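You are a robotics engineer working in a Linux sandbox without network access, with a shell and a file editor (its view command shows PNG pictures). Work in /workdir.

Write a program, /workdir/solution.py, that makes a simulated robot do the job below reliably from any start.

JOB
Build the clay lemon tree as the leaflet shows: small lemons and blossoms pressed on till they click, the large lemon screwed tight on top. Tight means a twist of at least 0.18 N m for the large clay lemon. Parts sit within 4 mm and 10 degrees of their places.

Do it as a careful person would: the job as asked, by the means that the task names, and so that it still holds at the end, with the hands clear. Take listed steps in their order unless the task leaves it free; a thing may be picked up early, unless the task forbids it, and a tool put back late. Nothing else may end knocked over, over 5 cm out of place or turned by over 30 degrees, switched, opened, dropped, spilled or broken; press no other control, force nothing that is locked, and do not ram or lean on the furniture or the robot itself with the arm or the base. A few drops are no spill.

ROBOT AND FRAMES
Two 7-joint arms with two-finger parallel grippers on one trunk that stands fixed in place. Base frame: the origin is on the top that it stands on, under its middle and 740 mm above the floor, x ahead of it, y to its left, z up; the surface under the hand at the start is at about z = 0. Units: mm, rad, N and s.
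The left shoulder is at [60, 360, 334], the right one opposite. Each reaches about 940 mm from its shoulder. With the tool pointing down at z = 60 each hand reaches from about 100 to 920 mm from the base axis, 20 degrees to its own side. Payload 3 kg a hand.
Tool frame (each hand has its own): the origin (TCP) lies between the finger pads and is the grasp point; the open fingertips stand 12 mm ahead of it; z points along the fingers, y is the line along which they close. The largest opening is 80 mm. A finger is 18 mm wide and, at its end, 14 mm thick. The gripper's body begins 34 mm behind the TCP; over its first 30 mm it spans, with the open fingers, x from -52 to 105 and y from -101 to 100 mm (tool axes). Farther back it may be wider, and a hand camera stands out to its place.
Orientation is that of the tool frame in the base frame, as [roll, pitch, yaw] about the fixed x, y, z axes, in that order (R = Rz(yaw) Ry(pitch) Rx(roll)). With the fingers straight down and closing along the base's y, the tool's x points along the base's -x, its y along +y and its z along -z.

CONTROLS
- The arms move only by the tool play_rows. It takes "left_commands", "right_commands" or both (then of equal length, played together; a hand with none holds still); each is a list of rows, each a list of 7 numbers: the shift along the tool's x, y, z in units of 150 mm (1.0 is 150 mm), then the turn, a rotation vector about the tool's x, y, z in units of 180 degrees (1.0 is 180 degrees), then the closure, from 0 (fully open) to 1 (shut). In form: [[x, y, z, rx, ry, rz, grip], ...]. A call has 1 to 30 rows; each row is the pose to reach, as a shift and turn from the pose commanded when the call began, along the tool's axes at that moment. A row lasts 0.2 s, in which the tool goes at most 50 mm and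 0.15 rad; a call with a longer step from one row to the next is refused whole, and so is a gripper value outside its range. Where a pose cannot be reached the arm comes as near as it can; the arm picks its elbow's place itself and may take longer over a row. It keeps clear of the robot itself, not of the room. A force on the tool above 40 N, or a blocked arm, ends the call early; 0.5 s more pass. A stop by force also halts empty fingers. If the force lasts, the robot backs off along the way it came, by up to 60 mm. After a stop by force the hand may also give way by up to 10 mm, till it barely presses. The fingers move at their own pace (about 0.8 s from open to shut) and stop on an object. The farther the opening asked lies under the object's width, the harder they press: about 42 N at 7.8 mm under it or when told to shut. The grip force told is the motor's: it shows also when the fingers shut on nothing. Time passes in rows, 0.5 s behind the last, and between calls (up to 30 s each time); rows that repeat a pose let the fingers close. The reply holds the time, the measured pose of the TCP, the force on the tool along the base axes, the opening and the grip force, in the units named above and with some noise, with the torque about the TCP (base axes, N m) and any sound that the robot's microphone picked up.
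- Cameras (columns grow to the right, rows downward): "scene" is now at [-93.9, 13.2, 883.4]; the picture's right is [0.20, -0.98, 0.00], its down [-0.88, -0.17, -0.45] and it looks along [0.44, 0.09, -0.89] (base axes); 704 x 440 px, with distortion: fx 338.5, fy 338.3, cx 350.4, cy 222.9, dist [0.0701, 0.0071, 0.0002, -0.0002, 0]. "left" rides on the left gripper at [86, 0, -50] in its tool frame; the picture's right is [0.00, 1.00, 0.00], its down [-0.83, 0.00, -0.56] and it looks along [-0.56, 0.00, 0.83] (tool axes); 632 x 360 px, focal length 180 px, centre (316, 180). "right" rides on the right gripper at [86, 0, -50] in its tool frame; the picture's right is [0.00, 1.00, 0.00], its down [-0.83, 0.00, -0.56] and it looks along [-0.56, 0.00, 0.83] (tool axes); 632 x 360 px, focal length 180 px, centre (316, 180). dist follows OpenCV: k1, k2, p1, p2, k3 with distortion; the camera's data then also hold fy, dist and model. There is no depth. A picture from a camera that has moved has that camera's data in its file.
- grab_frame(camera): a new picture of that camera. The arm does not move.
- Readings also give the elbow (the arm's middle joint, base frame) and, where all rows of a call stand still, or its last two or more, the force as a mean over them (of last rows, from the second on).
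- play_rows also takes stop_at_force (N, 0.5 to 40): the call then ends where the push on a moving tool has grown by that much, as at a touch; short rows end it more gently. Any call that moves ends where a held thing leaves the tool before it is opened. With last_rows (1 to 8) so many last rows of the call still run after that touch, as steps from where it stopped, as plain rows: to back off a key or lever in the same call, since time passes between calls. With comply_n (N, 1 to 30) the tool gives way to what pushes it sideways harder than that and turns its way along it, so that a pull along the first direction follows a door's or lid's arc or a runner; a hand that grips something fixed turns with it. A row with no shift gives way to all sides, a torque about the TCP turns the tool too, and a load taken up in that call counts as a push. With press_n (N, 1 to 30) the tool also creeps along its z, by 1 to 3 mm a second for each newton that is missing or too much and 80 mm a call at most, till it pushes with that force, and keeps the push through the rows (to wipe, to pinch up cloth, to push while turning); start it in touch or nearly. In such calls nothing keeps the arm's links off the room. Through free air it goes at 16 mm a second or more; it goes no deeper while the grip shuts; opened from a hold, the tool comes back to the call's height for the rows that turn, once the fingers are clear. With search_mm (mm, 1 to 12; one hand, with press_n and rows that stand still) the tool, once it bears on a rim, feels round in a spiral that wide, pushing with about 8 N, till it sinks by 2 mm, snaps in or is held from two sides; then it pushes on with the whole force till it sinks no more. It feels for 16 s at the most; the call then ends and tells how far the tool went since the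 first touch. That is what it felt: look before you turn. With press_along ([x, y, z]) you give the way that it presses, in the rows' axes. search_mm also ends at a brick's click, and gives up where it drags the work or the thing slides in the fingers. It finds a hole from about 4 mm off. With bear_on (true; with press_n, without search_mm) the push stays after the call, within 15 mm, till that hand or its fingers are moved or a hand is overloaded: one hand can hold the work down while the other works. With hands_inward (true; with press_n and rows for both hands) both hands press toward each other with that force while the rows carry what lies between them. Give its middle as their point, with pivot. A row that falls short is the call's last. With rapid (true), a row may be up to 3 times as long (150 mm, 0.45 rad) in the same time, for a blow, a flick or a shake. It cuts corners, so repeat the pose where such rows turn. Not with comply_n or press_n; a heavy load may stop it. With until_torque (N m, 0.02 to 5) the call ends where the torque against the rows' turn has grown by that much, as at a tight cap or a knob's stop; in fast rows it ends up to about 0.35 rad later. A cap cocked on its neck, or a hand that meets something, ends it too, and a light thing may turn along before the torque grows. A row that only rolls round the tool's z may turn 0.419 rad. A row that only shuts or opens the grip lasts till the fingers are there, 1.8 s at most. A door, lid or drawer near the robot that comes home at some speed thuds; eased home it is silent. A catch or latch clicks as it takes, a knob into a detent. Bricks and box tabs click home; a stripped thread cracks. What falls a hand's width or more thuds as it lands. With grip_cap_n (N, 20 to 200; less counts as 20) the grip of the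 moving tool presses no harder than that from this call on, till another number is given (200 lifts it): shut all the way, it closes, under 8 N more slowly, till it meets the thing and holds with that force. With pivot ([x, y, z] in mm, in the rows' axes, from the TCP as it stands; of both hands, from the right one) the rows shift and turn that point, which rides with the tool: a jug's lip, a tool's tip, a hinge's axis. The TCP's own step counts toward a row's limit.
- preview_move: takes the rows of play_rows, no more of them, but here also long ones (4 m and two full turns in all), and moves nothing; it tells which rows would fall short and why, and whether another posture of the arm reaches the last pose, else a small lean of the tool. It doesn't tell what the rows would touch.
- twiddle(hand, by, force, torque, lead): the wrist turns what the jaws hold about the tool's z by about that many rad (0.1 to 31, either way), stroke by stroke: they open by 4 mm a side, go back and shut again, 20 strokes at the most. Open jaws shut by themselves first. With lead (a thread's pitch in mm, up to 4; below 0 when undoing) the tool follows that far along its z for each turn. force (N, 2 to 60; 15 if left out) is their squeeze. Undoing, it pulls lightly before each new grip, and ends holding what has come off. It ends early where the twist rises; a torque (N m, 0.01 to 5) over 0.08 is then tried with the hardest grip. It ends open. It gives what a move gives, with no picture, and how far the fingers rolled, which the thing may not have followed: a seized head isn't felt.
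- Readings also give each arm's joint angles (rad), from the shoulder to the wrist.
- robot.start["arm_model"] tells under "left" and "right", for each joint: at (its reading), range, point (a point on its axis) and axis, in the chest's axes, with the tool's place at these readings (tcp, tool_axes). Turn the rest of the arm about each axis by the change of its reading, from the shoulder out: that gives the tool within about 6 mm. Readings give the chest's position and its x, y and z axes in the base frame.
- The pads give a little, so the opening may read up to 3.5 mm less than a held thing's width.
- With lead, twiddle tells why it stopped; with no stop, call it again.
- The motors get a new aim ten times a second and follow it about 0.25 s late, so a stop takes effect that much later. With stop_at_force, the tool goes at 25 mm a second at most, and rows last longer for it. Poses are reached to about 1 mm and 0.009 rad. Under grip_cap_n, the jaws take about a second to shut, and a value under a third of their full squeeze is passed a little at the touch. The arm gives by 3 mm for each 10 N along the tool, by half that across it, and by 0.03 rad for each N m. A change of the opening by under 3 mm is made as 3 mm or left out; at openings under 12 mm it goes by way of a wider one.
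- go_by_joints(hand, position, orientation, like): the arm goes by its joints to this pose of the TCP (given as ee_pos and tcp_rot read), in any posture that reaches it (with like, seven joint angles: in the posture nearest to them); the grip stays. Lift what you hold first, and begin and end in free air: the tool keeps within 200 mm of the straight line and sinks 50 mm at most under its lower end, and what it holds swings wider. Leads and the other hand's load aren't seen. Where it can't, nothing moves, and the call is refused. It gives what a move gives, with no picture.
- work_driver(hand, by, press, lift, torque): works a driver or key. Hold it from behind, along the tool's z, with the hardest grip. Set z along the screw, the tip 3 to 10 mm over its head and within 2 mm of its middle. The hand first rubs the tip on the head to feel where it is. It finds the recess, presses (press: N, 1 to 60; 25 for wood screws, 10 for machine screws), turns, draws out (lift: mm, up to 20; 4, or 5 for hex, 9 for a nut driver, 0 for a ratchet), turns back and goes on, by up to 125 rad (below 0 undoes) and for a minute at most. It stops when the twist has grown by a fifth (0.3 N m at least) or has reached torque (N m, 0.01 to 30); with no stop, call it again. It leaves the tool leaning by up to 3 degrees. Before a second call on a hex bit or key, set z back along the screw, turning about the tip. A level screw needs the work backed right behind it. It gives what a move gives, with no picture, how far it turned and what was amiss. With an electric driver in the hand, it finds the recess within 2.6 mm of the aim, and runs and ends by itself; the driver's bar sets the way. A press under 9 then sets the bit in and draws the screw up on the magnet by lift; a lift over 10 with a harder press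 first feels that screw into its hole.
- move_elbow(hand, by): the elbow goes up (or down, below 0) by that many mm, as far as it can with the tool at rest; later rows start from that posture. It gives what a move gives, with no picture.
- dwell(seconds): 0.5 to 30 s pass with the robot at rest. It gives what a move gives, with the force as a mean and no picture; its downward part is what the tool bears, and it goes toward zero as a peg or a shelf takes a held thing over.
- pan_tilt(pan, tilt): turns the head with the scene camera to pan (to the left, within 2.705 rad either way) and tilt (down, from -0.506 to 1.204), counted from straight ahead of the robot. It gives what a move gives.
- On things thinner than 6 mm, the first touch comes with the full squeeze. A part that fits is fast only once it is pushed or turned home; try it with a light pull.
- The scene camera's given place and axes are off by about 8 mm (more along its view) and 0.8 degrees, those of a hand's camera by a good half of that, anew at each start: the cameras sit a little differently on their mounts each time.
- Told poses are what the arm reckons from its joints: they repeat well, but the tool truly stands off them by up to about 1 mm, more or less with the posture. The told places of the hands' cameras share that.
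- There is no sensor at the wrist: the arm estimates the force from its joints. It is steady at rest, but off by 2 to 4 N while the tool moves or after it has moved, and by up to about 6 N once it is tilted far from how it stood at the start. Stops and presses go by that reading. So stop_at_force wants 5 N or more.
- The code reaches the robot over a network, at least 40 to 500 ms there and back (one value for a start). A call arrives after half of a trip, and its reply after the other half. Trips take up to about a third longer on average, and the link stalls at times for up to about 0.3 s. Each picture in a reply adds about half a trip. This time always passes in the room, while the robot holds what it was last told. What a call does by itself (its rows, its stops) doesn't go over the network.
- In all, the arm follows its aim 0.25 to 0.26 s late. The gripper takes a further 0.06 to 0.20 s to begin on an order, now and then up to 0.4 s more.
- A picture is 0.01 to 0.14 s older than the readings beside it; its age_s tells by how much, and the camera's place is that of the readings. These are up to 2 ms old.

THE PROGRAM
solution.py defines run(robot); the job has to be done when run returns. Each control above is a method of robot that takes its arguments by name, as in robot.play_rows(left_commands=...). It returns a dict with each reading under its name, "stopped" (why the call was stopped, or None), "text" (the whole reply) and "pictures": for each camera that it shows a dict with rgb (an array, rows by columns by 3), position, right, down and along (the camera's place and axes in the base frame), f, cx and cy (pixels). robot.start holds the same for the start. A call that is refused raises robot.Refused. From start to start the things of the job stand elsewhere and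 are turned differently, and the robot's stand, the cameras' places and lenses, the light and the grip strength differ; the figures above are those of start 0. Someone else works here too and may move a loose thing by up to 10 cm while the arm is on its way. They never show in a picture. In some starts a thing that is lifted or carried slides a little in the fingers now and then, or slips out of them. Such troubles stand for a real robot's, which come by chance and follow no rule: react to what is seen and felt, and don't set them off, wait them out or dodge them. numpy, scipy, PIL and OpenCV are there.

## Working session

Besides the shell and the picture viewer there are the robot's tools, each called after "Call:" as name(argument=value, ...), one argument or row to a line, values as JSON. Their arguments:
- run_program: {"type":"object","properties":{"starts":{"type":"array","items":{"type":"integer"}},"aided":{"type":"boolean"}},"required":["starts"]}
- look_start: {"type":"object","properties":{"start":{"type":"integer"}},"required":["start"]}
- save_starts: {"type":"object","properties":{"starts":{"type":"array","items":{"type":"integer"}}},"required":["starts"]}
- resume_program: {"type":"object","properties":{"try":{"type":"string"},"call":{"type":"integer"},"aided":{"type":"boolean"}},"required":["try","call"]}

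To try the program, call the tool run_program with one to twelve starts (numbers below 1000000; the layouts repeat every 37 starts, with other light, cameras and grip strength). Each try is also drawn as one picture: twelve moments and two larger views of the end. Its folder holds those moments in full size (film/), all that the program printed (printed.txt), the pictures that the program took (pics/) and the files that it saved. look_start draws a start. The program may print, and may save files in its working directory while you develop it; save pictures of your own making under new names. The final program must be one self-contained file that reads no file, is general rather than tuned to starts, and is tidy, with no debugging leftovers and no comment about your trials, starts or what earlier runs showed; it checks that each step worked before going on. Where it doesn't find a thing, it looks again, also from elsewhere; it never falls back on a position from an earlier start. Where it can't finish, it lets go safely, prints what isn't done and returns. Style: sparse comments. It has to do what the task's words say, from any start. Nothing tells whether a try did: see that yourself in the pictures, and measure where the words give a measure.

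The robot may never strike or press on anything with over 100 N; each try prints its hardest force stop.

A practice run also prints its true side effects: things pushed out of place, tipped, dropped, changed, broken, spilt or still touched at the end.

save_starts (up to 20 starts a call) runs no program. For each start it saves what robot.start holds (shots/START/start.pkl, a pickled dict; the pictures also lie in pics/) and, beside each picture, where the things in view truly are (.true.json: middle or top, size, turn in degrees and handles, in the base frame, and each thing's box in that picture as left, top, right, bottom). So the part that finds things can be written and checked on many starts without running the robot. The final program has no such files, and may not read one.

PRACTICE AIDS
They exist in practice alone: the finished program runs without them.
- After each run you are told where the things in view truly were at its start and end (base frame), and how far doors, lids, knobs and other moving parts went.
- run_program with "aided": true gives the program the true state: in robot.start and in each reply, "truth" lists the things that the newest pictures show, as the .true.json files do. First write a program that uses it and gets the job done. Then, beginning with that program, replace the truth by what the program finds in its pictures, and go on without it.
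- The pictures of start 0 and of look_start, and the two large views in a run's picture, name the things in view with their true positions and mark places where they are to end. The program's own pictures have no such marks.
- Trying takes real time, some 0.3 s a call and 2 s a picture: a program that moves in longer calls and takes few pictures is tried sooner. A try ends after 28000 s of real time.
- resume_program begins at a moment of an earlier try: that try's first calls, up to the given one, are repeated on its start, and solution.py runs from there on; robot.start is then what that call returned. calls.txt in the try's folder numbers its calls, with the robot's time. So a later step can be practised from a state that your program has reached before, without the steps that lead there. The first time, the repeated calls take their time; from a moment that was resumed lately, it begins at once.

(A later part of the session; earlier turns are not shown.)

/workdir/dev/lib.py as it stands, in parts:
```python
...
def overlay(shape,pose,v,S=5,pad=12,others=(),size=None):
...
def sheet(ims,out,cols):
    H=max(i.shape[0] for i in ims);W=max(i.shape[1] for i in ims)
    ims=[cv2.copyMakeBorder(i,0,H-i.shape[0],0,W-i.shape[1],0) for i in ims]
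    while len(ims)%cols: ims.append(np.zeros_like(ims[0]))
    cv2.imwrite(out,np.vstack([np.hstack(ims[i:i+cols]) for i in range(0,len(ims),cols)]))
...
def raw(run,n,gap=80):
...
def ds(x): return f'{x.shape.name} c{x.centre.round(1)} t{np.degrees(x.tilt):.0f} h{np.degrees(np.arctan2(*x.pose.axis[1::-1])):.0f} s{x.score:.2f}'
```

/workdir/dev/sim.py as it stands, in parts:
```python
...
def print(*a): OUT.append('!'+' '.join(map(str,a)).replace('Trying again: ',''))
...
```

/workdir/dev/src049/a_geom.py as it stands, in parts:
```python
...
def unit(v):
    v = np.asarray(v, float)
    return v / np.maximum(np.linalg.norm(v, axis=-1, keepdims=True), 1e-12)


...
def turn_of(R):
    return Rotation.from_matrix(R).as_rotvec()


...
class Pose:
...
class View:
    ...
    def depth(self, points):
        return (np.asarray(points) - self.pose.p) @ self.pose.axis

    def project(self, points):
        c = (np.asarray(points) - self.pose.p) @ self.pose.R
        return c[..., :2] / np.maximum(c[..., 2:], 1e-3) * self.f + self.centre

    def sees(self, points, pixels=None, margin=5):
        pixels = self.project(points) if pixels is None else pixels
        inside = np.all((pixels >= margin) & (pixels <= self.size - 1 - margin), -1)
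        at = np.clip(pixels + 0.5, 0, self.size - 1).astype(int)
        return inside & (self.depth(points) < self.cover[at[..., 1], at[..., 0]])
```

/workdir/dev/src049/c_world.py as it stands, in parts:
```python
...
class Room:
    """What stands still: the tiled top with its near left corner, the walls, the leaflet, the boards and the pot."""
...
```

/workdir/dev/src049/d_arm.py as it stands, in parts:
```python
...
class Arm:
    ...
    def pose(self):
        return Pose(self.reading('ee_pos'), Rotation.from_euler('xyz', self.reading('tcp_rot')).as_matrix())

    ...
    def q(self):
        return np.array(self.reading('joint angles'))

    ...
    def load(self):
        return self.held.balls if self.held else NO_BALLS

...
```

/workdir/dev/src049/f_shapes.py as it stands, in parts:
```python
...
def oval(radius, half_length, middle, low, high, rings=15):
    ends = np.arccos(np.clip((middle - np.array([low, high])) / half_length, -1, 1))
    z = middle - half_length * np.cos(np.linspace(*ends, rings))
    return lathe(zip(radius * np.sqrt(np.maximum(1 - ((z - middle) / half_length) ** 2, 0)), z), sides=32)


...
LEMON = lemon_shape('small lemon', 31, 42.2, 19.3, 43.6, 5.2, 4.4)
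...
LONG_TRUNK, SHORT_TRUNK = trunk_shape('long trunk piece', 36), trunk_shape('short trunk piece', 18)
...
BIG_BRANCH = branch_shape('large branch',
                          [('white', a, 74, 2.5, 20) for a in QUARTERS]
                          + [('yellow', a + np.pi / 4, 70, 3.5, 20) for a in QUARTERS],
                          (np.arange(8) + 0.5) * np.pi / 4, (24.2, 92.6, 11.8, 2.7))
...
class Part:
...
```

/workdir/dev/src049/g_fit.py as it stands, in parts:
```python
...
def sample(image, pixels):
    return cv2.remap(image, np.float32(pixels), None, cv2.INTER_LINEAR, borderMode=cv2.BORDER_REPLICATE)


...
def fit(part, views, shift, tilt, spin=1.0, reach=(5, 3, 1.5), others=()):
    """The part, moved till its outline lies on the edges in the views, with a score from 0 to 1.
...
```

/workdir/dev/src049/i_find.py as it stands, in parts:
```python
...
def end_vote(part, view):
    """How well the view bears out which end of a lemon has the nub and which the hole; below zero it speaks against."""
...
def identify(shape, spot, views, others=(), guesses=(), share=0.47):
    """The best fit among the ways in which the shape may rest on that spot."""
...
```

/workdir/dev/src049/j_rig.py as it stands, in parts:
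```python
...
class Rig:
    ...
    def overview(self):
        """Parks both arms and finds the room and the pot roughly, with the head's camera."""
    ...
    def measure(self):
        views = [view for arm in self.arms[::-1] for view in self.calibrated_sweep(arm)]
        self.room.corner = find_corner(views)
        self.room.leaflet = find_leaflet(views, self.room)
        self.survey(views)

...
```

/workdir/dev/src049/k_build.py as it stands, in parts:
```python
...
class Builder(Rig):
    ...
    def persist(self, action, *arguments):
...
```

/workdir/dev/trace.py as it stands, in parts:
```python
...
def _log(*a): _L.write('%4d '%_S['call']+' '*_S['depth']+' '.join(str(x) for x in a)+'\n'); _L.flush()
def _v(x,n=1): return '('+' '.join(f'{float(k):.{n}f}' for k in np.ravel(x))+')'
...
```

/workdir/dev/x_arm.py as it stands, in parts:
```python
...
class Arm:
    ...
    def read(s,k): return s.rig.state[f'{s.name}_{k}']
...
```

View /workdir/runs/049_start662/film.png

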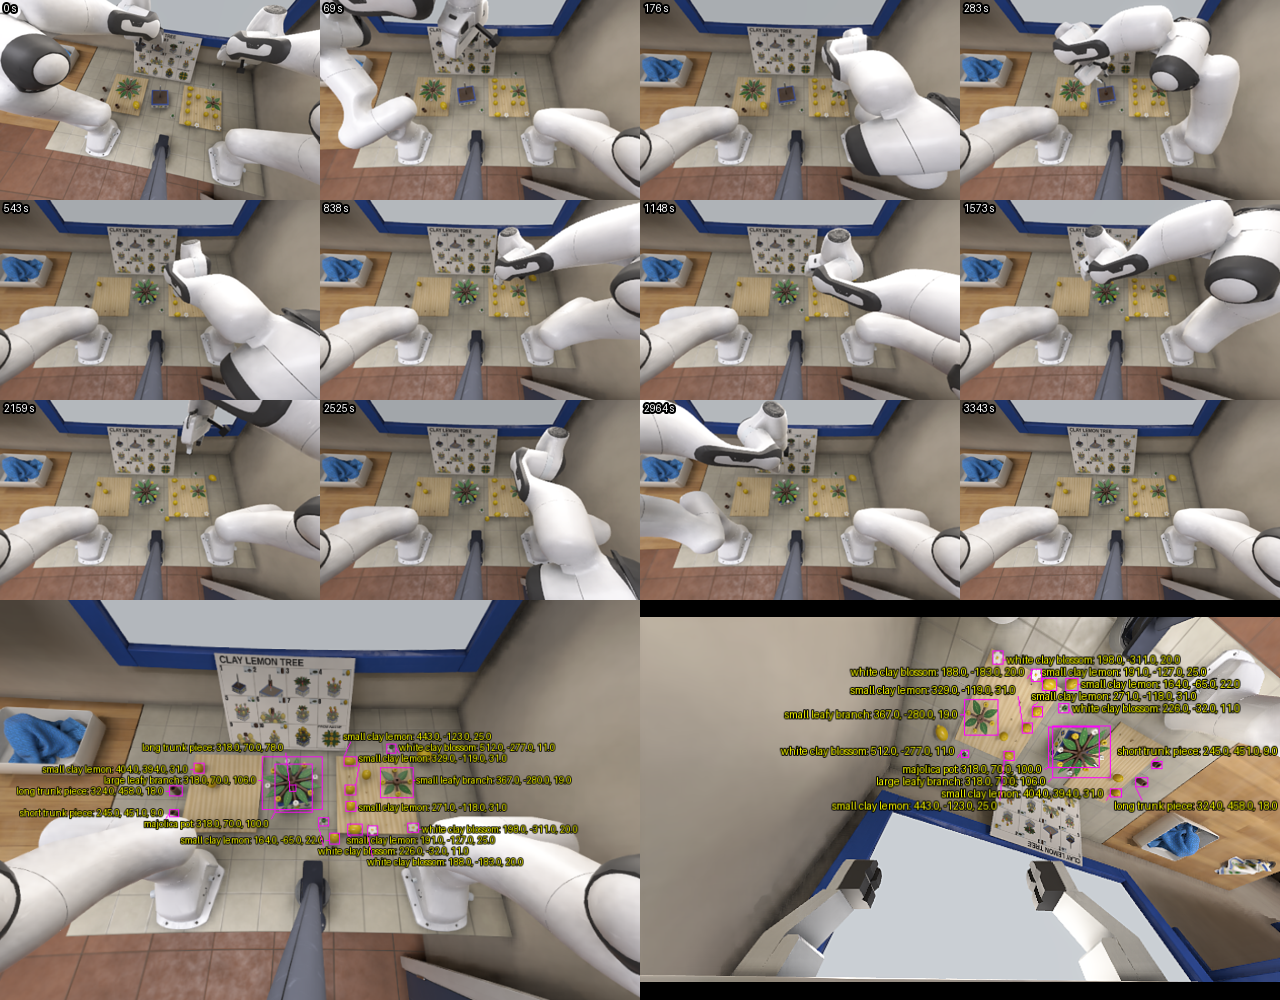

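```bash
cd /workdir && R=runs/049_start662/pics; python dev/mont.py /tmp/m.png 2 1.2 all $R/252_left.png $R/267_left.png $R/280_left.png $R/391_right.png $R/220_right.png $R/229_right.png; cat src/g_fit.py; grep -n "class View" -A75 src/a_geom.py
```

```text
# ---------------------------------------------------------------- fitting shapes to outlines

def ramp(x, low, high):
    return np.clip((x - low) / (high - low), 0, 1)


def colour_map(view, colour):
    """How much each pixel looks like the named colour, from 0 to 1."""
    if colour not in view.maps:
        image = cv2.GaussianBlur(view.rgb.astype(np.float32), (0, 0), 0.6) * view.balance.astype(np.float32)
        r, g, b = np.moveaxis(image, -1, 0)
        warm, tint = (r - g) / (g + 12), (g - b) / (g + 12)
        off_white = np.abs(tint + 0.03) + np.abs(warm)
        _, usual_g, usual_b = np.moveaxis(view.usual * view.balance, -1, 0)
        usual_tint = (usual_g - usual_b) / (usual_g + 12)
        around = cv2.resize(cv2.medianBlur(cv2.dilate(view.rgb[::4, ::4, 1], np.ones((5, 5))), 9), g.shape[::-1])
        light = g / (around + 5.0)
        view.maps[colour] = np.float32({
            'yellow': lambda: (ramp(tint, 0.30, 0.52) * ramp(warm, -0.12, -0.02) * ramp(warm, 0.5, 0.38)
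                               * ramp(g, 15, 35)),
            'green': lambda: ramp(-warm, 0.04, 0.18) * ramp(tint, -0.04, 0.06),
            'blue': lambda: ramp((b - r) / (b + 12), 0.15, 0.38),
            'brown': lambda: ramp(warm - 0.6 * tint, 0.0, 0.1) * ramp(light, 0.85, 0.6),
            'soil': lambda: ramp((b - r) / (b + 12), 0.3, 0.05),
            'wood': lambda: ramp(tint + warm, 0.1, 0.22) * ramp(tint, 0.5, 0.36) * ramp(light, 0.35, 0.55),
            'white': lambda: ramp(off_white, 0.26, 0.1) * ramp(light, 0.4, 0.95),
            'pale': lambda: np.maximum(ramp(off_white, 0.3, 0.16) * ramp(b / (usual_b + 3), 1.05, 1.2),
                                       ramp(usual_tint - tint, 0.04, 0.12) * ramp(np.abs(warm), 0.2, 0.12)),
            'steel': lambda: ramp(np.abs(tint) + np.abs(warm), 0.3, 0.12),
            'dark': lambda: ramp(-np.log(light + 0.02), 0, 2.5),
            'any': lambda: np.ones_like(g),
        }[colour]())
    return view.maps[colour]


def sample(image, pixels):
    return cv2.remap(image, np.float32(pixels), None, cv2.INTER_LINEAR, borderMode=cv2.BORDER_REPLICATE)


def outline(shape, pose, view, others=()):
    """Points of the shape, in its own frame, where its outline can be seen, with their normals and colours."""
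    drawn = [(colour, local, pose @ local) for colour, local in shape.pieces]
    drawn += [(colour, None, other.pose @ local) for other in others for colour, local in other.shape.pieces]
    colours = np.array([colour for colour, _, _ in drawn] + [''])
    nearness = np.array([-norm(world.mean(0) - view.pose.p) for _, _, world in drawn] + [-np.inf])
    canvas = np.full(view.rgb.shape[:2], -1, np.int16)
    found = []
    for index in np.argsort(nearness[:-1]):
        _, local, world = drawn[index]
        if view.depth(world).min() < 15:
            continue
        pixels = view.project(world)
        hull = cv2.convexHull(np.float32(pixels), returnPoints=False)[:, 0]
        cv2.fillConvexPoly(canvas, np.int32(np.round(np.clip(pixels[hull], -4e3, 4e3) * 8)), int(index), shift=3)
        if local is not None:
            ring = np.append(hull, hull[0])
            sides = np.diff(pixels[ring], axis=0)
            length = np.concatenate([[0], np.cumsum(norm(sides))])
            at = np.linspace(0, length[-1], int(np.clip(length[-1] / 1.5, 8, 240)), endpoint=False)
            k = np.searchsorted(length, at, 'right') - 1
            part = ((at - length[k]) / (length[k + 1] - length[k]))[:, None]
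            found.append((local[ring[k]] * (1 - part) + local[ring[k + 1]] * part,
                          unit(sides[k, ::-1] * (1, -1)), np.full(len(k), index)))
    if not found:
        return np.zeros((0, 3)), np.zeros((0, 2)), colours[:0]
    points, normals, owner = map(np.concatenate, zip(*found))
    pixels = view.project(pose @ points)
    keep = view.sees(pose @ points, pixels)
    points, normals, owner, pixels = points[keep], normals[keep], owner[keep], pixels[keep]
    inner, outer = (np.round(pixels + normals * step).astype(int)[:, ::-1].T for step in (-0.8, 1.8))
    within, beyond = canvas[tuple(inner)], canvas[tuple(outer)]
    keep = (colours[within] == colours[owner]) | (nearness[within] < nearness[owner])
    keep &= (colours[beyond] != colours[owner]) & (nearness[beyond] < nearness[owner] + 6)
    return points[keep], normals[keep], np.where(colours[beyond] == 'soil', 'any', colours[owner])[keep]


def find_edges(view, pixels, normals, colours, reach):
    """How far along its normal each outline point finds an edge of its colour, and how clear that edge is."""
    steps = np.arange(-reach - 2, reach + 2.01, 0.5)
    lines = pixels[:, None] + normals[:, None] * steps[:, None]
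    rgb = sample(view.smooth, lines)
    slope = norm(rgb[:, 2:] - rgb[:, :-2]) / (rgb.mean((1, 2))[:, None] + 30)
    like = np.zeros(lines.shape[:2])
    for colour in set(colours):
        like[colours == colour] = sample(colour_map(view, colour), lines[colours == colour])
    inner, outer = like[:, 1:-7], like[:, 7:-1]
    loose = np.isin(colours, ('white', 'steel', 'dark', 'any'))[:, None]
    fall = np.where(loose, inner * (1 - 0.6 * outer), inner - outer)
    here = slope[:, 3:-3]
    peak = (here >= slope[:, 2:-4]) & (here >= slope[:, 4:-2])
    strength = peak * np.maximum(fall, 0) * np.sqrt(np.minimum(here / 0.25, 2.5)) * ramp(here, 0.025, 0.07)
    best = np.argmax(strength * np.exp(-0.4 * (steps[4:-4] / reach) ** 2), 1)
    rows = np.arange(len(best))
    a, b, c = (slope[rows, best + k] for k in (2, 3, 4))
    shift = steps[4:-4][best] + 0.25 * np.clip((c - a) / np.maximum(2 * b - a - c, 1e-6), -1, 1)
    return shift, ramp(strength[rows, best], 0.05, 0.4)


def fit(part, views, shift, tilt, spin=1.0, reach=(5, 3, 1.5), others=()):
    """The part, moved till its outline lies on the edges in the views, with a score from 0 to 1.

    It is expected within about that shift (mm, by axis), tilt (rad, or sideways and up) and spin; edges are sought
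    within the reach (mm). Each view may be off by a little, as the arm's own reckoning is.
    """
    shape, pose = part.shape, part.pose
    centre, level = Z * shape.waist, level_frame(pose).R
    scales = np.array([view.f / max(view.depth(part.centre), 30) for view in views])
    offsets = np.zeros((len(views), 2))
    stiffness = np.diag(np.concatenate([np.full(6, 0.02), np.full(offsets.size, 8.0 if len(views) > 1 else 1e6)]))

    def strain(at):
        twist = level.T @ turn_of(at.R @ part.pose.R.T)
        return np.concatenate([(at @ centre - part.centre) / shift, twist[:2] / tilt, twist[2:] / spin])

    def pixels_of(at, points, k):
        return views[k].project(at @ points) + offsets[k] * scales[k]

    def misses(at):
        return np.concatenate([(pixels_of(at, points, k) * normals).sum(1) - edge
                               for k, points, normals, edge, *_ in seen])

    def nudged(step):
        return pose.turned(step[:3] / 30, pose @ centre).moved(step[3:6])

    for distance in reach:
        seen = []
        for k, view in enumerate(views):
            points, normals, colours = outline(shape, pose, view, others)
            if len(points):
                pixels, width = pixels_of(pose, points, k), np.clip(np.round(distance * scales[k]), 2, 24)
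                found, weight = find_edges(view, pixels, normals, colours, width)
                sway = np.zeros((len(points), offsets.size))
                sway[:, 2 * k:2 * k + 2] = normals * scales[k]
                seen.append((k, points, normals, (pixels * normals).sum(1) + found,
                             weight, np.full(len(found), width), sway))
        if not seen:
            return Part(shape, pose)
        weight, width, sway = (np.concatenate([s[k] for s in seen]) for k in (4, 5, 6))
        miss, off = misses(pose), strain(pose)
        trials = [nudged(step) for step in np.eye(6) * 0.05]
        J = np.column_stack([(misses(t) - miss) / 0.05 for t in trials] + [sway])
        K = np.column_stack([(strain(t) - off) / 0.05 for t in trials] + [np.zeros((6, offsets.size))])
        pull = K.T @ off + stiffness @ np.append(np.zeros(6), offsets)
        step = np.zeros(len(pull))
        for tolerance in (0.8, 0.45, 0.25, 0.25):
            trust = weight / (1 + ((miss + J @ step) / (width * tolerance)) ** 2) ** 2
            step = -np.linalg.solve(J.T * trust @ J + K.T @ K + stiffness, J.T * trust @ miss + pull)
        pose = nudged(step)
        offsets += step[6:].reshape(-1, 2)
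    return Part(shape, pose, float(np.sum(weight * np.exp(-0.5 * (misses(pose) / 0.7) ** 2)) / (len(weight) + 10)))

109:class View:
110-    """A picture with the pose of its camera (x right, y down, z along)."""
111-
112-    def __init__(self, picture):
113-        self.rgb = np.ascontiguousarray(picture['rgb'][..., :3])
114-        self.f, self.centre = picture['f'], np.array([picture['cx'], picture['cy']], float) - 0.5
115-        if 'dist' in picture:
116-            K = np.array([[self.f, 0, self.centre[0]], [0, picture.get('fy', self.f), self.centre[1]], [0, 0, 1]])
117-            square = K.copy()
118-            square[1, 1] = self.f
119-            self.rgb = cv2.undistort(self.rgb, K, np.array(picture['dist'], float), None, square)
120-        axes = np.column_stack([picture[k] for k in ('right', 'down', 'along')])
121-        self.told = Pose(picture['position'], Rotation.from_matrix(axes).as_matrix())
122-        self.smooth = cv2.GaussianBlur(self.rgb.astype(np.float32), (0, 0), 0.5)
123-        self.usual = cv2.medianBlur(self.rgb, 41)
124-        self.size = np.array(self.rgb.shape[1::-1])
125-        self.fingers, self.screens = [], []
126-        self.adjust(Pose(), np.ones(3))
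127-
128-    def adjust(self, correction, balance):
129-        self.pose, self.balance, self.maps = self.told @ correction, balance, {}
130-        self.cover = np.full(self.rgb.shape[:2], np.inf, np.float32)
131-        for points in self.fingers:
132-            self.screen(points, 0.0)
133-        for points in self.screens:
134-            self.screen(points)
135-
136-    def screen(self, points, depth=None):
137-        """Marks what lies behind the convex body with these corners as hidden."""
138-        depths = self.depth(points)
139-        if depths.min() > 5:
140-            mask = np.zeros(self.cover.shape, np.uint8)
141-            cv2.fillConvexPoly(mask, cv2.convexHull(np.int32(np.round(self.project(points)))), 1)
142-            np.minimum(self.cover, depths.mean() if depth is None else depth, self.cover, where=mask > 0)
143-
144-    def depth(self, points):
145-        return (np.asarray(points) - self.pose.p) @ self.pose.axis
146-
147-    def project(self, points):
148-        c = (np.asarray(points) - self.pose.p) @ self.pose.R
149-        return c[..., :2] / np.maximum(c[..., 2:], 1e-3) * self.f + self.centre
150-
151-    def sees(self, points, pixels=None, margin=5):
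152-        pixels = self.project(points) if pixels is None else pixels
153-        inside = np.all((pixels >= margin) & (pixels <= self.size - 1 - margin), -1)
154-        at = np.clip(pixels + 0.5, 0, self.size - 1).astype(int)
155-        return inside & (self.depth(points) < self.cover[at[..., 1], at[..., 0]])
```

View /tmp/m.png

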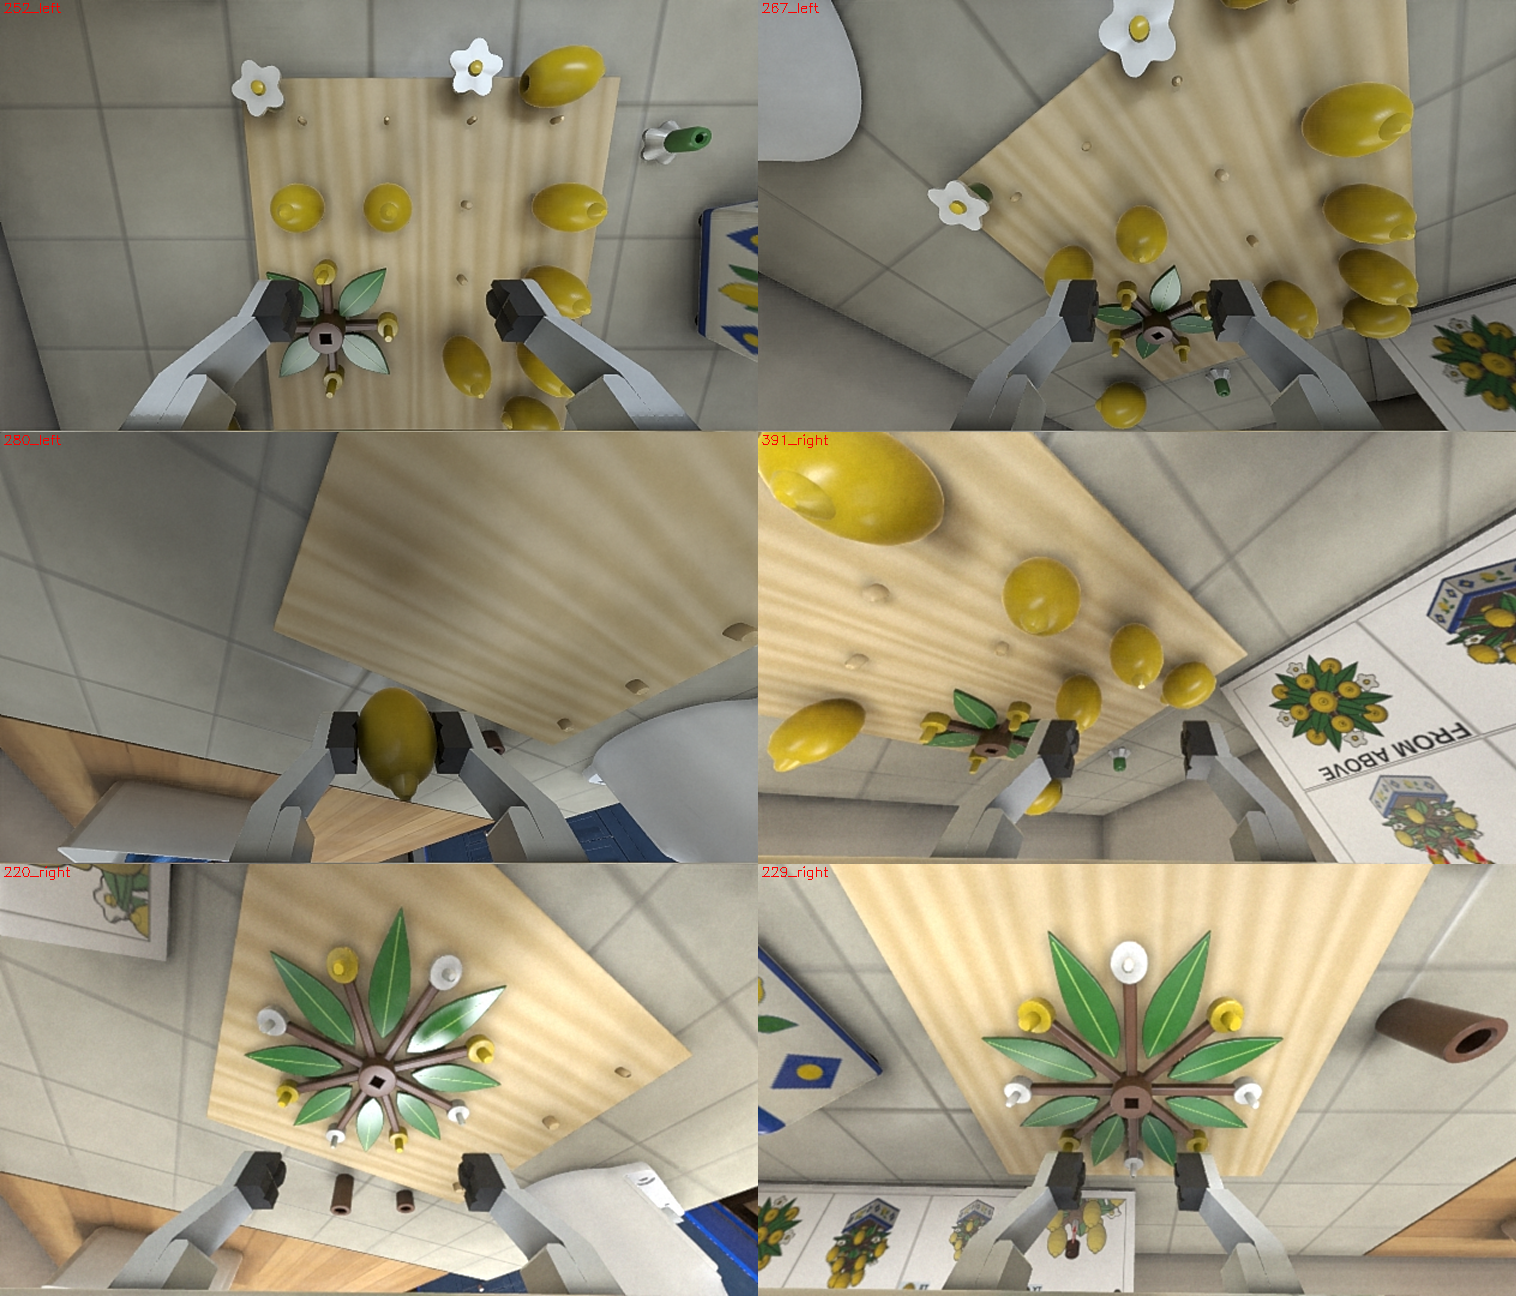

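```bash
cd /workdir && cat > /tmp/t662.py <<'E'
exec(open('/workdir/dev/lib.py').read())
run='runs/049_start662'
room=Room()
def ratio(part, view):
    shape = part.shape
    skin = part.pose @ oval(shape.width / 2, shape.waist, shape.waist, 6, 2 * shape.waist, 30)
    skin = skin[view.sees(skin) & ((unit(skin - part.centre) * unit(view.pose.p - skin)).sum(1) > 0.3)]
    if not len(skin): return 9
    light, radius = cv2.blur(view.smooth[..., 1] + 4, (3, 3)), round(6.5 * view.f / max(view.depth(skin).min(), 50))
    ring = cv2.circle(np.zeros((2 * radius + 1,) * 2, np.uint8), (radius, radius), radius, 1)
    return sample(light / cv2.erode(light, ring), view.project(skin)[None]).min()
if __name__=='__main__':
  print(pickle.load(open('/tmp/rawcal_049_start662.pkl','rb')) if os.path.exists('/tmp/rawcal_049_start662.pkl') else '')
  vs=[raw(run,n) for n in (252,255,258,262)]
  ims=[]
  for k in (2,3,4):
    p=identify(LEMON,np.array([270,-236,9.]),vs[:k]); print(ds(p),[round(float(end_vote(p,v)),2) for v in vs],[round(float(ratio(p,v)),2) for v in vs])
  ims+=[overlay(LEMON,p.pose,v,size=300) for v in vs]
  v=raw(run,267,46); q=fit(p,[v],0.4,0.02,0.05,(3,2,1.5)); print(ds(q),ratio(q,v)); ims.append(overlay(LEMON,q.pose,v,size=300))
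  v=raw(run,391,46); p=Part(LEMON,Pose((328,-120,9))); q=fit(p,[v],0.4,0.02,0.05,(3,2,1.5)); print(ds(q),ratio(q,v)); ims.append(overlay(LEMON,q.pose,v,size=300))
  ims.append(cv2.resize(raw(run,274).rgb[150:360,210:420,::-1],(300,300),interpolation=cv2.INTER_CUBIC))
  sheet(ims,'/tmp/m.png',4)
  print(pickle.load(open('/tmp/rawcal_049_start662.pkl','rb')))
E
python /tmp/t662.py
```

```text
small lemon c[ 270.8 -235.7   30.7] t2 h36 s0.79 [1.0, 1.0, 1.0, 1.0] [0.94, 0.95, 0.96, 0.96]
small lemon c[ 270.2 -236.1   30.3] t1 h8 s0.81 [1.0, 1.0, 1.0, 1.0] [0.94, 0.97, 0.94, 0.95]
small lemon c[ 270.3 -235.7   30.2] t1 h62 s0.83 [1.0, 1.0, 1.0, 1.0] [0.94, 0.96, 0.95, 0.96]
small lemon c[ 270.7 -234.7   30. ] t1 h85 s0.80 0.89877105
small lemon c[ 328.5 -119.2   28.1] t0 h-17 s0.82 0.9124407
{'left': (array([-4.60500698,  5.75737296,  7.12278886]), array([[ 9.99988053e-01, -1.64495316e-03, -4.60307297e-03],
       [ 1.64571456e-03,  9.99998633e-01,  1.61627029e-04],
       [ 4.60280080e-03, -1.69200442e-04,  9.99989393e-01]]), array([1.00422961, 1.        , 1.07078708])), 'right': (array([4.62311785, 0.40345737, 2.16460721]), array([[ 0.99997172,  0.00246817, -0.00710348],
       [-0.00249313,  0.99999074, -0.00350735],
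       [ 0.00709475,  0.00352496,  0.99996862]]), array([0.96982321, 1.        , 1.10226522]))}
```

View /tmp/m.png

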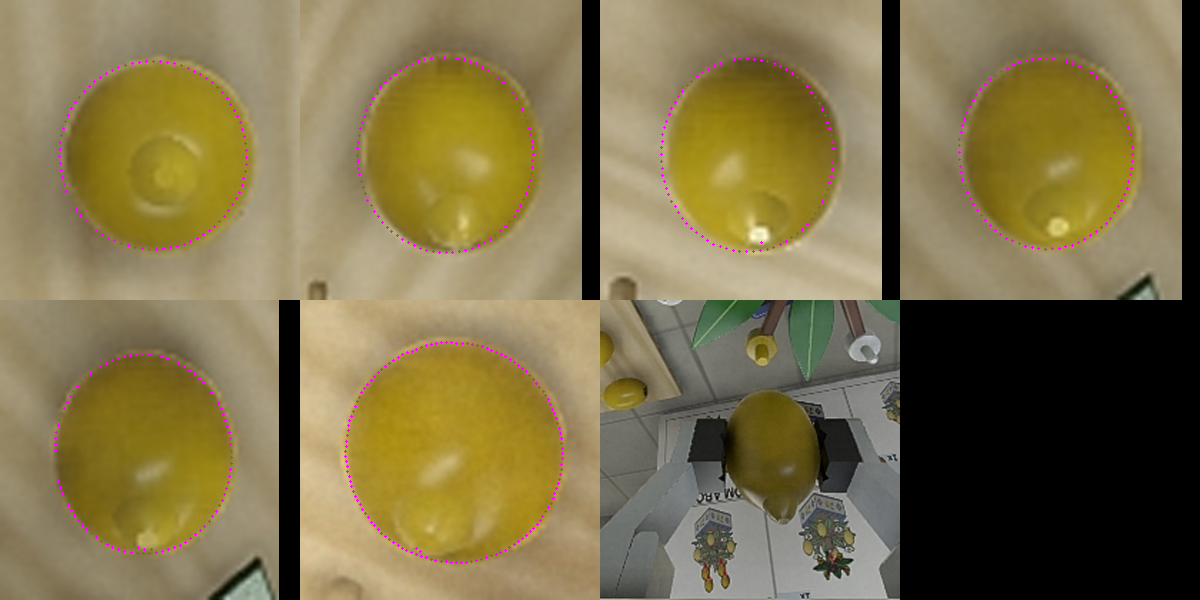

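```bash
cd /workdir && cat dev/mk.sh dev/trace.py; cat dev/x_niche.py
```

```text
cd /workdir; cat src/*.py dev/trace.py $1 > solution.py; python3 -m pyflakes solution.py 2>/dev/null | head; cd /tmp; python3 -c "exec(compile(open('/workdir/solution.py').read(),'solution.py','exec'))"

# ==== dev tracing ====
import pickle,time,re,traceback,os
_L=open('log.txt','w'); _T0=time.time(); _V=[]; _S={'depth':0,'call':0}
def _log(*a): _L.write('%4d '%_S['call']+' '*_S['depth']+' '.join(str(x) for x in a)+'\n'); _L.flush()
def _v(x,n=1): return '('+' '.join(f'{float(k):.{n}f}' for k in np.ravel(x))+')'
def _d(x):
    if isinstance(x,Part): return f'{x.shape.name}{_v(x.pose.p)} t{np.degrees(x.tilt):.0f} h{np.degrees(np.arctan2(*x.pose.axis[1::-1])):.0f} y{np.degrees(x.pose.yaw):.1f} s{x.score:.2f}'
    if isinstance(x,Shape): return x.name
    if isinstance(x,Arm): return x.name
    if isinstance(x,Option): return 'NOTHING' if x is NOTHING else f'opt[{x.arm and x.arm.name} c{x.cost:.1f} {_v(x.tool.p,0)} z{_v(x.tool.axis,2)} x{_v(x.tool.R[:,0],1)} g{x.gap:.0f}'+(f' lean{np.degrees(np.arctan2((x.tool.R.T@x.part.pose.axis)[0],-(x.tool.R.T@x.part.pose.axis)[2])):.0f}' if x.part else '')+']'
    if isinstance(x,(bool,int,str)): return str(x)
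    return ''
def _err(p,R=np.eye(3)):
    c=p.pose@(Z*(10 if p.shape.pegs else p.shape.height/2)); tr=_S.get('truth') or []
    tr=tr['things'] if isinstance(tr,dict) else tr
    m=[t for t in tr if 'centre' in t and norm(c-t['centre'])<20 and t['name'].split()[-1] in p.shape.name]
    if not m: return ''
    t=min(m,key=lambda t:norm(c-t['centre'])); e=R.T@(t['centre']-c); tl=np.degrees(p.tilt); tt=t.get('tilt',0)
    if 'trunk' in p.shape.name: tl,tt=min(tl,180-tl),min(tt,180-tt)
    return f"err{_v(e)} dtilt {tt-tl:.0f}"+(' BAD' if norm(e)>2.5 or abs(tt-tl)>7 else '')
def _wrap(owner,name,result=False):
    f=getattr(owner,name) if owner else globals()[name]
    def g(*a,**k):
        _log('>',name,*[_d(x) for x in a[1 if owner else 0:] if _d(x)]); _S['depth']+=1; t=time.time()
        try: r=f(*a,**k)
        except Exception as e: _S['depth']-=1; _log('!',name,repr(e)[:300]); raise
        _S['depth']-=1
        if result: _log('<',name,_d(r),f'{time.time()-t:.1f}s')
        return r
    if owner: setattr(owner,name,g)
    else: globals()[name]=g
_wrap(Rig,'search_tree'); _wrap(None,'find_stray',True)
for _n in 'add pick put_down clear_around_pot press_on slide_on confirm tighten free_hands push_home line_up shove'.split(): _wrap(Builder,_n)
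_cfm=Builder.confirm
def _cfm2(self,arm): _S['z']=self.tree[-1].pose.p[2]; return _cfm(self,arm)
Builder.confirm=_cfm2

_ap=Arm.approach
def _ap2(self,o):
    r=_ap(self,o)
    if o.way.any() or not r: _log('approach',_d(o),'' if r else 'FAILED')
    return r
Arm.approach=_ap2
_add=Builder.add
def _add2(self,shape,count):
    ck=dict(call=_S['call'],count=count,corner=self.room.corner,leaflet=self.room.leaflet,arms=[(a.correction.p,a.correction.R,a.balance) for a in self.arms],
        parts=[(k,p.shape.name,p.pose.p,p.pose.R,p.score,(self.tree.index(p.seat[0]),p.seat[1]) if p.seat[0] else None) for k,ps in(('loose',self.loose),('tree',self.tree),('pot',[self.room.pot]),('board',self.room.boards)) for p in ps],t=self.state['t'])
    if not os.path.exists(f'ck{count}.pkl'): pickle.dump(ck,open(f'ck{count}.pkl','wb'))
    return _add(self,shape,count)
Builder.add=_add2
_c0=Rig.call
_J=open('joints.txt','w')
def _call(self,name,**kw):
    t0=max(self.state['t'],_S.get('t',0)); cpu=time.process_time()-_S.get('cpu',0); q0=self.state.get(kw.get('hand','left')+'_joint angles')
    try:
        r=_c0(self,name,**kw); _S['cpu']=time.process_time()
        if 'like' in kw: _J.write(f"{_S['call']+1} {kw['hand']} {r['t']-t0:.2f} {cpu:.2f} "+' '.join(f'{x:.3f}' for x in [*q0,*kw['like'],*r[kw['hand']+'_joint angles']])+'\n'); _J.flush()
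    except NoWay as e: _log('REFUSED',name,str(e)[9:40],*([kw['hand'],_v(self.state[kw['hand']+'_joint angles'],2),_v(kw['like'],2)] if 'like' in kw else [])); raise
    finally: _S['call']+=1
    h=kw.get('hand') or ('left' if 'left_commands' in kw else 'right')
    if 'like' in kw and np.abs(np.array(r[h+'_joint angles'])-kw['like']).max()>0.2: _log('POSTURE',h,_v(kw['like'],2),_v(r[h+'_joint angles'],2))
    extra=[l for l in r['text'].split('\n') if not l.startswith(('left_','right_','chest','head','t:','hardest','stops')) and 'allow a turn' not in l]
    opts={k:v for k,v in kw.items() if 'commands' not in k and k not in('like','orientation','position','hand','press_along')}
    if extra or opts or os.environ.get('ALL'): _log('.',name,h[0],opts or '',_v(r[h+'_ee_pos']),'F',_v(r[h+'_ft_force'],0),'gap',r[h+'_finger_gap'],*[e.replace('the force on the tool changed by as much as was asked','touch').split('; the commanded')[0] for e in extra])
    if extra and any(w in ' '.join(extra) for w in('thud','crack','left the','blocked','above 40')): _NOTE.append(' '.join(extra)[:100])
    return r
_NOTE=[]
Rig.call=_call
_look=Arm.look
def _look2(self):
    v=_look(self); _S['call']+=1; tr=_S.get('truth') or []
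    if self.held and tr: _log('truth held',_err(held_part(self),self.pose.R))
    v.n=len(_V); _V.append(1); os.makedirs('v',exist_ok=True)
    cv2.imwrite(f'v/{v.n:03d}.png',v.rgb[...,::-1])
    pickle.dump(dict(told=(v.told.p,v.told.R),f=v.f,centre=v.centre,fingers=v.fingers,screens=np.float32(v.screens[-1:]),qs=[a.q for a in self.rig.arms],hand=self.name,tool=(self.pose.p,self.pose.R),gap=self.gap,corr=(self.correction.p,self.correction.R),bal=self.balance,
        parts=[(k,p.shape.name,p.pose.p,p.pose.R) for k,ps in(('loose',self.rig.loose),('tree',self.rig.tree),('pot',[self.rig.room.pot]),('board',self.rig.room.boards),('held',[held_part(self)] if self.held else [])) for p in ps],corner=self.rig.room.corner,truth=tr),open(f'v/{v.n:03d}.pkl','wb'))
    _S['look']=v.n; return v
Arm.look=_look2
_cf=Arm.can_follow
def _cf2(self,t): _S['call']+=1; return _cf(self,t)
Arm.can_follow=_cf2
_fit=fit
def fit(part,views,*a,**k):
    r=_fit(part,views,*a,**k); who=traceback.extract_stack(limit=2)[0].name
    if who in('pick','check_hold','locate_pot') or 'in_place' in [f.name for f in traceback.extract_stack(limit=3)] and (part.pose.p[2]<_S['z']+1 or r.score>.25):
        v=views[-1].pose; _log('fit',who,'v%d'%_S.get('look',-1),_d(r),'d',_v(r.centre-part.centre),'ray %.1f'%((r.centre-part.centre)@unit(r.centre-v.p)),'rot',_v(np.degrees(turn_of(r.pose.R@part.pose.R.T))))
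    return r
_ft=Builder.fit_tree
def _ft2(self,v,p,h):
    r=_ft(self,v,p,h); br=[k for k in r[0] if k.shape.pegs][-1:]; _log('fit tree v%d'%_S['look'],_v(p.p),'s%.2f off%.1f'%r[1:],*map(_d,br)); return r
Builder.fit_tree=_ft2
_insp=Rig.inspect
def _insp2(self,p):
    _log('> inspect',_d(p)); _insp(self,p); _log('< inspect v%d'%_S['look'],_d(p),_err(p))
Rig.inspect=_insp2
_sv=Rig.survey
def _sv2(self,*a):
    _log('> survey'); _sv(self,*a); _log('< survey v%d'%_S['look'],_v(self.room.corner),_v(self.room.leaflet,0),_d(self.room.pot),[_v(a.correction.p) for a in self.arms])
    for p in self.loose+self.room.boards: _log('   ',_d(p))
Rig.survey=_sv2
_run=run
class _R:
    def __init__(s,r): s.r=r
    def __getattr__(s,n): return getattr(s.r,n)
    def grab_frame(s,**k): r=s.r.grab_frame(**k); _S['truth']=r.get('truth'); _S['cpu']=time.process_time(); return r
def run(robot):
    robot=_R(robot)
    try: _run(robot)
    except Exception: _log(traceback.format_exc()); print(traceback.format_exc()[-700:])
    print('real',round(time.time()-_T0),'cpu',round(time.process_time()),'calls',_S['call'],'looks',len(_V),_NOTE[:4])

def _b(self):
    self.overview(); self.measure()
    for count,shape in enumerate([LONG_TRUNK,BIG_BRANCH]+[BLOSSOM]*4,1):
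        if shape is BIG_BRANCH: self.persist(self.clear_around_pot)
        self.persist(self.add,shape,count)
Builder.build=_b
_sh=Builder.shove
def _sh2(self,p):
    _S['n']=_S.get('n',0)+1
    if _S['n']>5: raise RuntimeError('enough')
    return _sh(self,p)
Builder.shove=_sh2
```

```bash
cd /workdir && cat > dev/x_short.py <<'E'

def _b(self):
    self.overview(); self.measure()
    for count,shape in enumerate([LONG_TRUNK,BIG_BRANCH,LEMON,LEMON],1):
        if shape is BIG_BRANCH: self.persist(self.clear_around_pot)
        self.persist(self.add,shape,count)
Builder.build=_b
_fh=Builder.free_hands
def _fh2(self):
    _S['n']=_S.get('n',0)+1
    if _S['n']>2: raise RuntimeError('enough')
    return _fh(self)
Builder.free_hands=_fh2
_cal=calibrate
def calibrate(vs):
    k,d=_cal(vs); _log('calibrate',len(vs),_v(k.p),_v(np.degrees(turn_of(k.R)),2),round(d,2)); return k,d
E
sh dev/mk.sh dev/x_short.py
```

```text
(no output)
```

Call:
run_program(
  starts=[662],
  aided=true,
)

```text
start 662: the program ran to its end; ended at 387 s after 220 calls; force stops 0; side effects: none; picture: runs/050_start662/film.png
truly, at the start (base frame, mm): majolica pot middle [318.0, 70.0, 100.0], turned 101.0 degrees; long trunk piece middle [324.0, 458.0, 18.0], turned 59.0 degrees; long trunk piece middle [216.0, 332.0, 27.0], turned -90.0 degrees; short trunk piece middle [245.0, 451.0, 9.0], turned 59.0 degrees; large leafy branch middle [368.0, 303.0, 19.0], turned -90.0 degrees; small leafy branch middle [367.0, -281.0, 19.0], turned -178.0 degrees; small clay lemon middle [270.0, -120.0, 31.0], turned -90.0 degrees; small clay lemon middle [191.0, -129.0, 25.0], turned -154.0 degrees; small clay lemon middle [270.0, -236.0, 31.0], turned -90.0 degrees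; small clay lemon middle [270.0, -294.0, 31.0], turned -90.0 degrees; white clay blossom middle [226.0, -32.0, 11.0], turned -67.0 degrees; white clay blossom middle [188.0, -185.0, 20.0], turned -169.0 degrees; white clay blossom middle [512.0, -277.0, 11.0], turned -120.0 degrees; white clay blossom middle [198.0, -313.0, 20.0], turned -139.0 degrees; small clay lemon middle [328.0, -120.0, 31.0], turned -90.0 degrees; small clay lemon middle [442.0, -124.0, 25.0], turned 10.0 degrees
truly, at the end (base frame, mm): majolica pot middle [318.0, 70.0, 100.0], turned 101.0 degrees; long trunk piece middle [324.0, 458.0, 18.0], turned 59.0 degrees; long trunk piece middle [318.0, 70.0, 78.0], turned 13.0 degrees; short trunk piece middle [245.0, 451.0, 9.0], turned 59.0 degrees; large leafy branch middle [318.0, 70.0, 107.0], turned -78.0 degrees; small leafy branch middle [367.0, -281.0, 19.0], turned -178.0 degrees; small clay lemon middle [270.0, -120.0, 31.0], turned -90.0 degrees; small clay lemon middle [191.0, -129.0, 25.0], turned -154.0 degrees; small clay lemon middle [270.0, -236.0, 31.0], turned -90.0 degrees; small clay lemon middle [270.0, -294.0, 31.0], turned -90.0 degrees; white clay blossom middle [226.0, -32.0, 11.0], turned -67.0 degrees; white clay blossom middle [188.0, -185.0, 20.0], turned -169.0 degrees; white clay blossom middle [512.0, -277.0, 11.0], turned -120.0 degrees; white clay blossom middle [198.0, -313.0, 20.0], turned -139.0 degrees; small clay lemon middle [280.0, 10.0, 125.0], turned -30.0 degrees; small clay lemon middle [442.0, -124.0, 25.0], turned 10.0 degrees
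The lemon tree is built.
real 383 cpu 41 calls 219 looks 40 []
```

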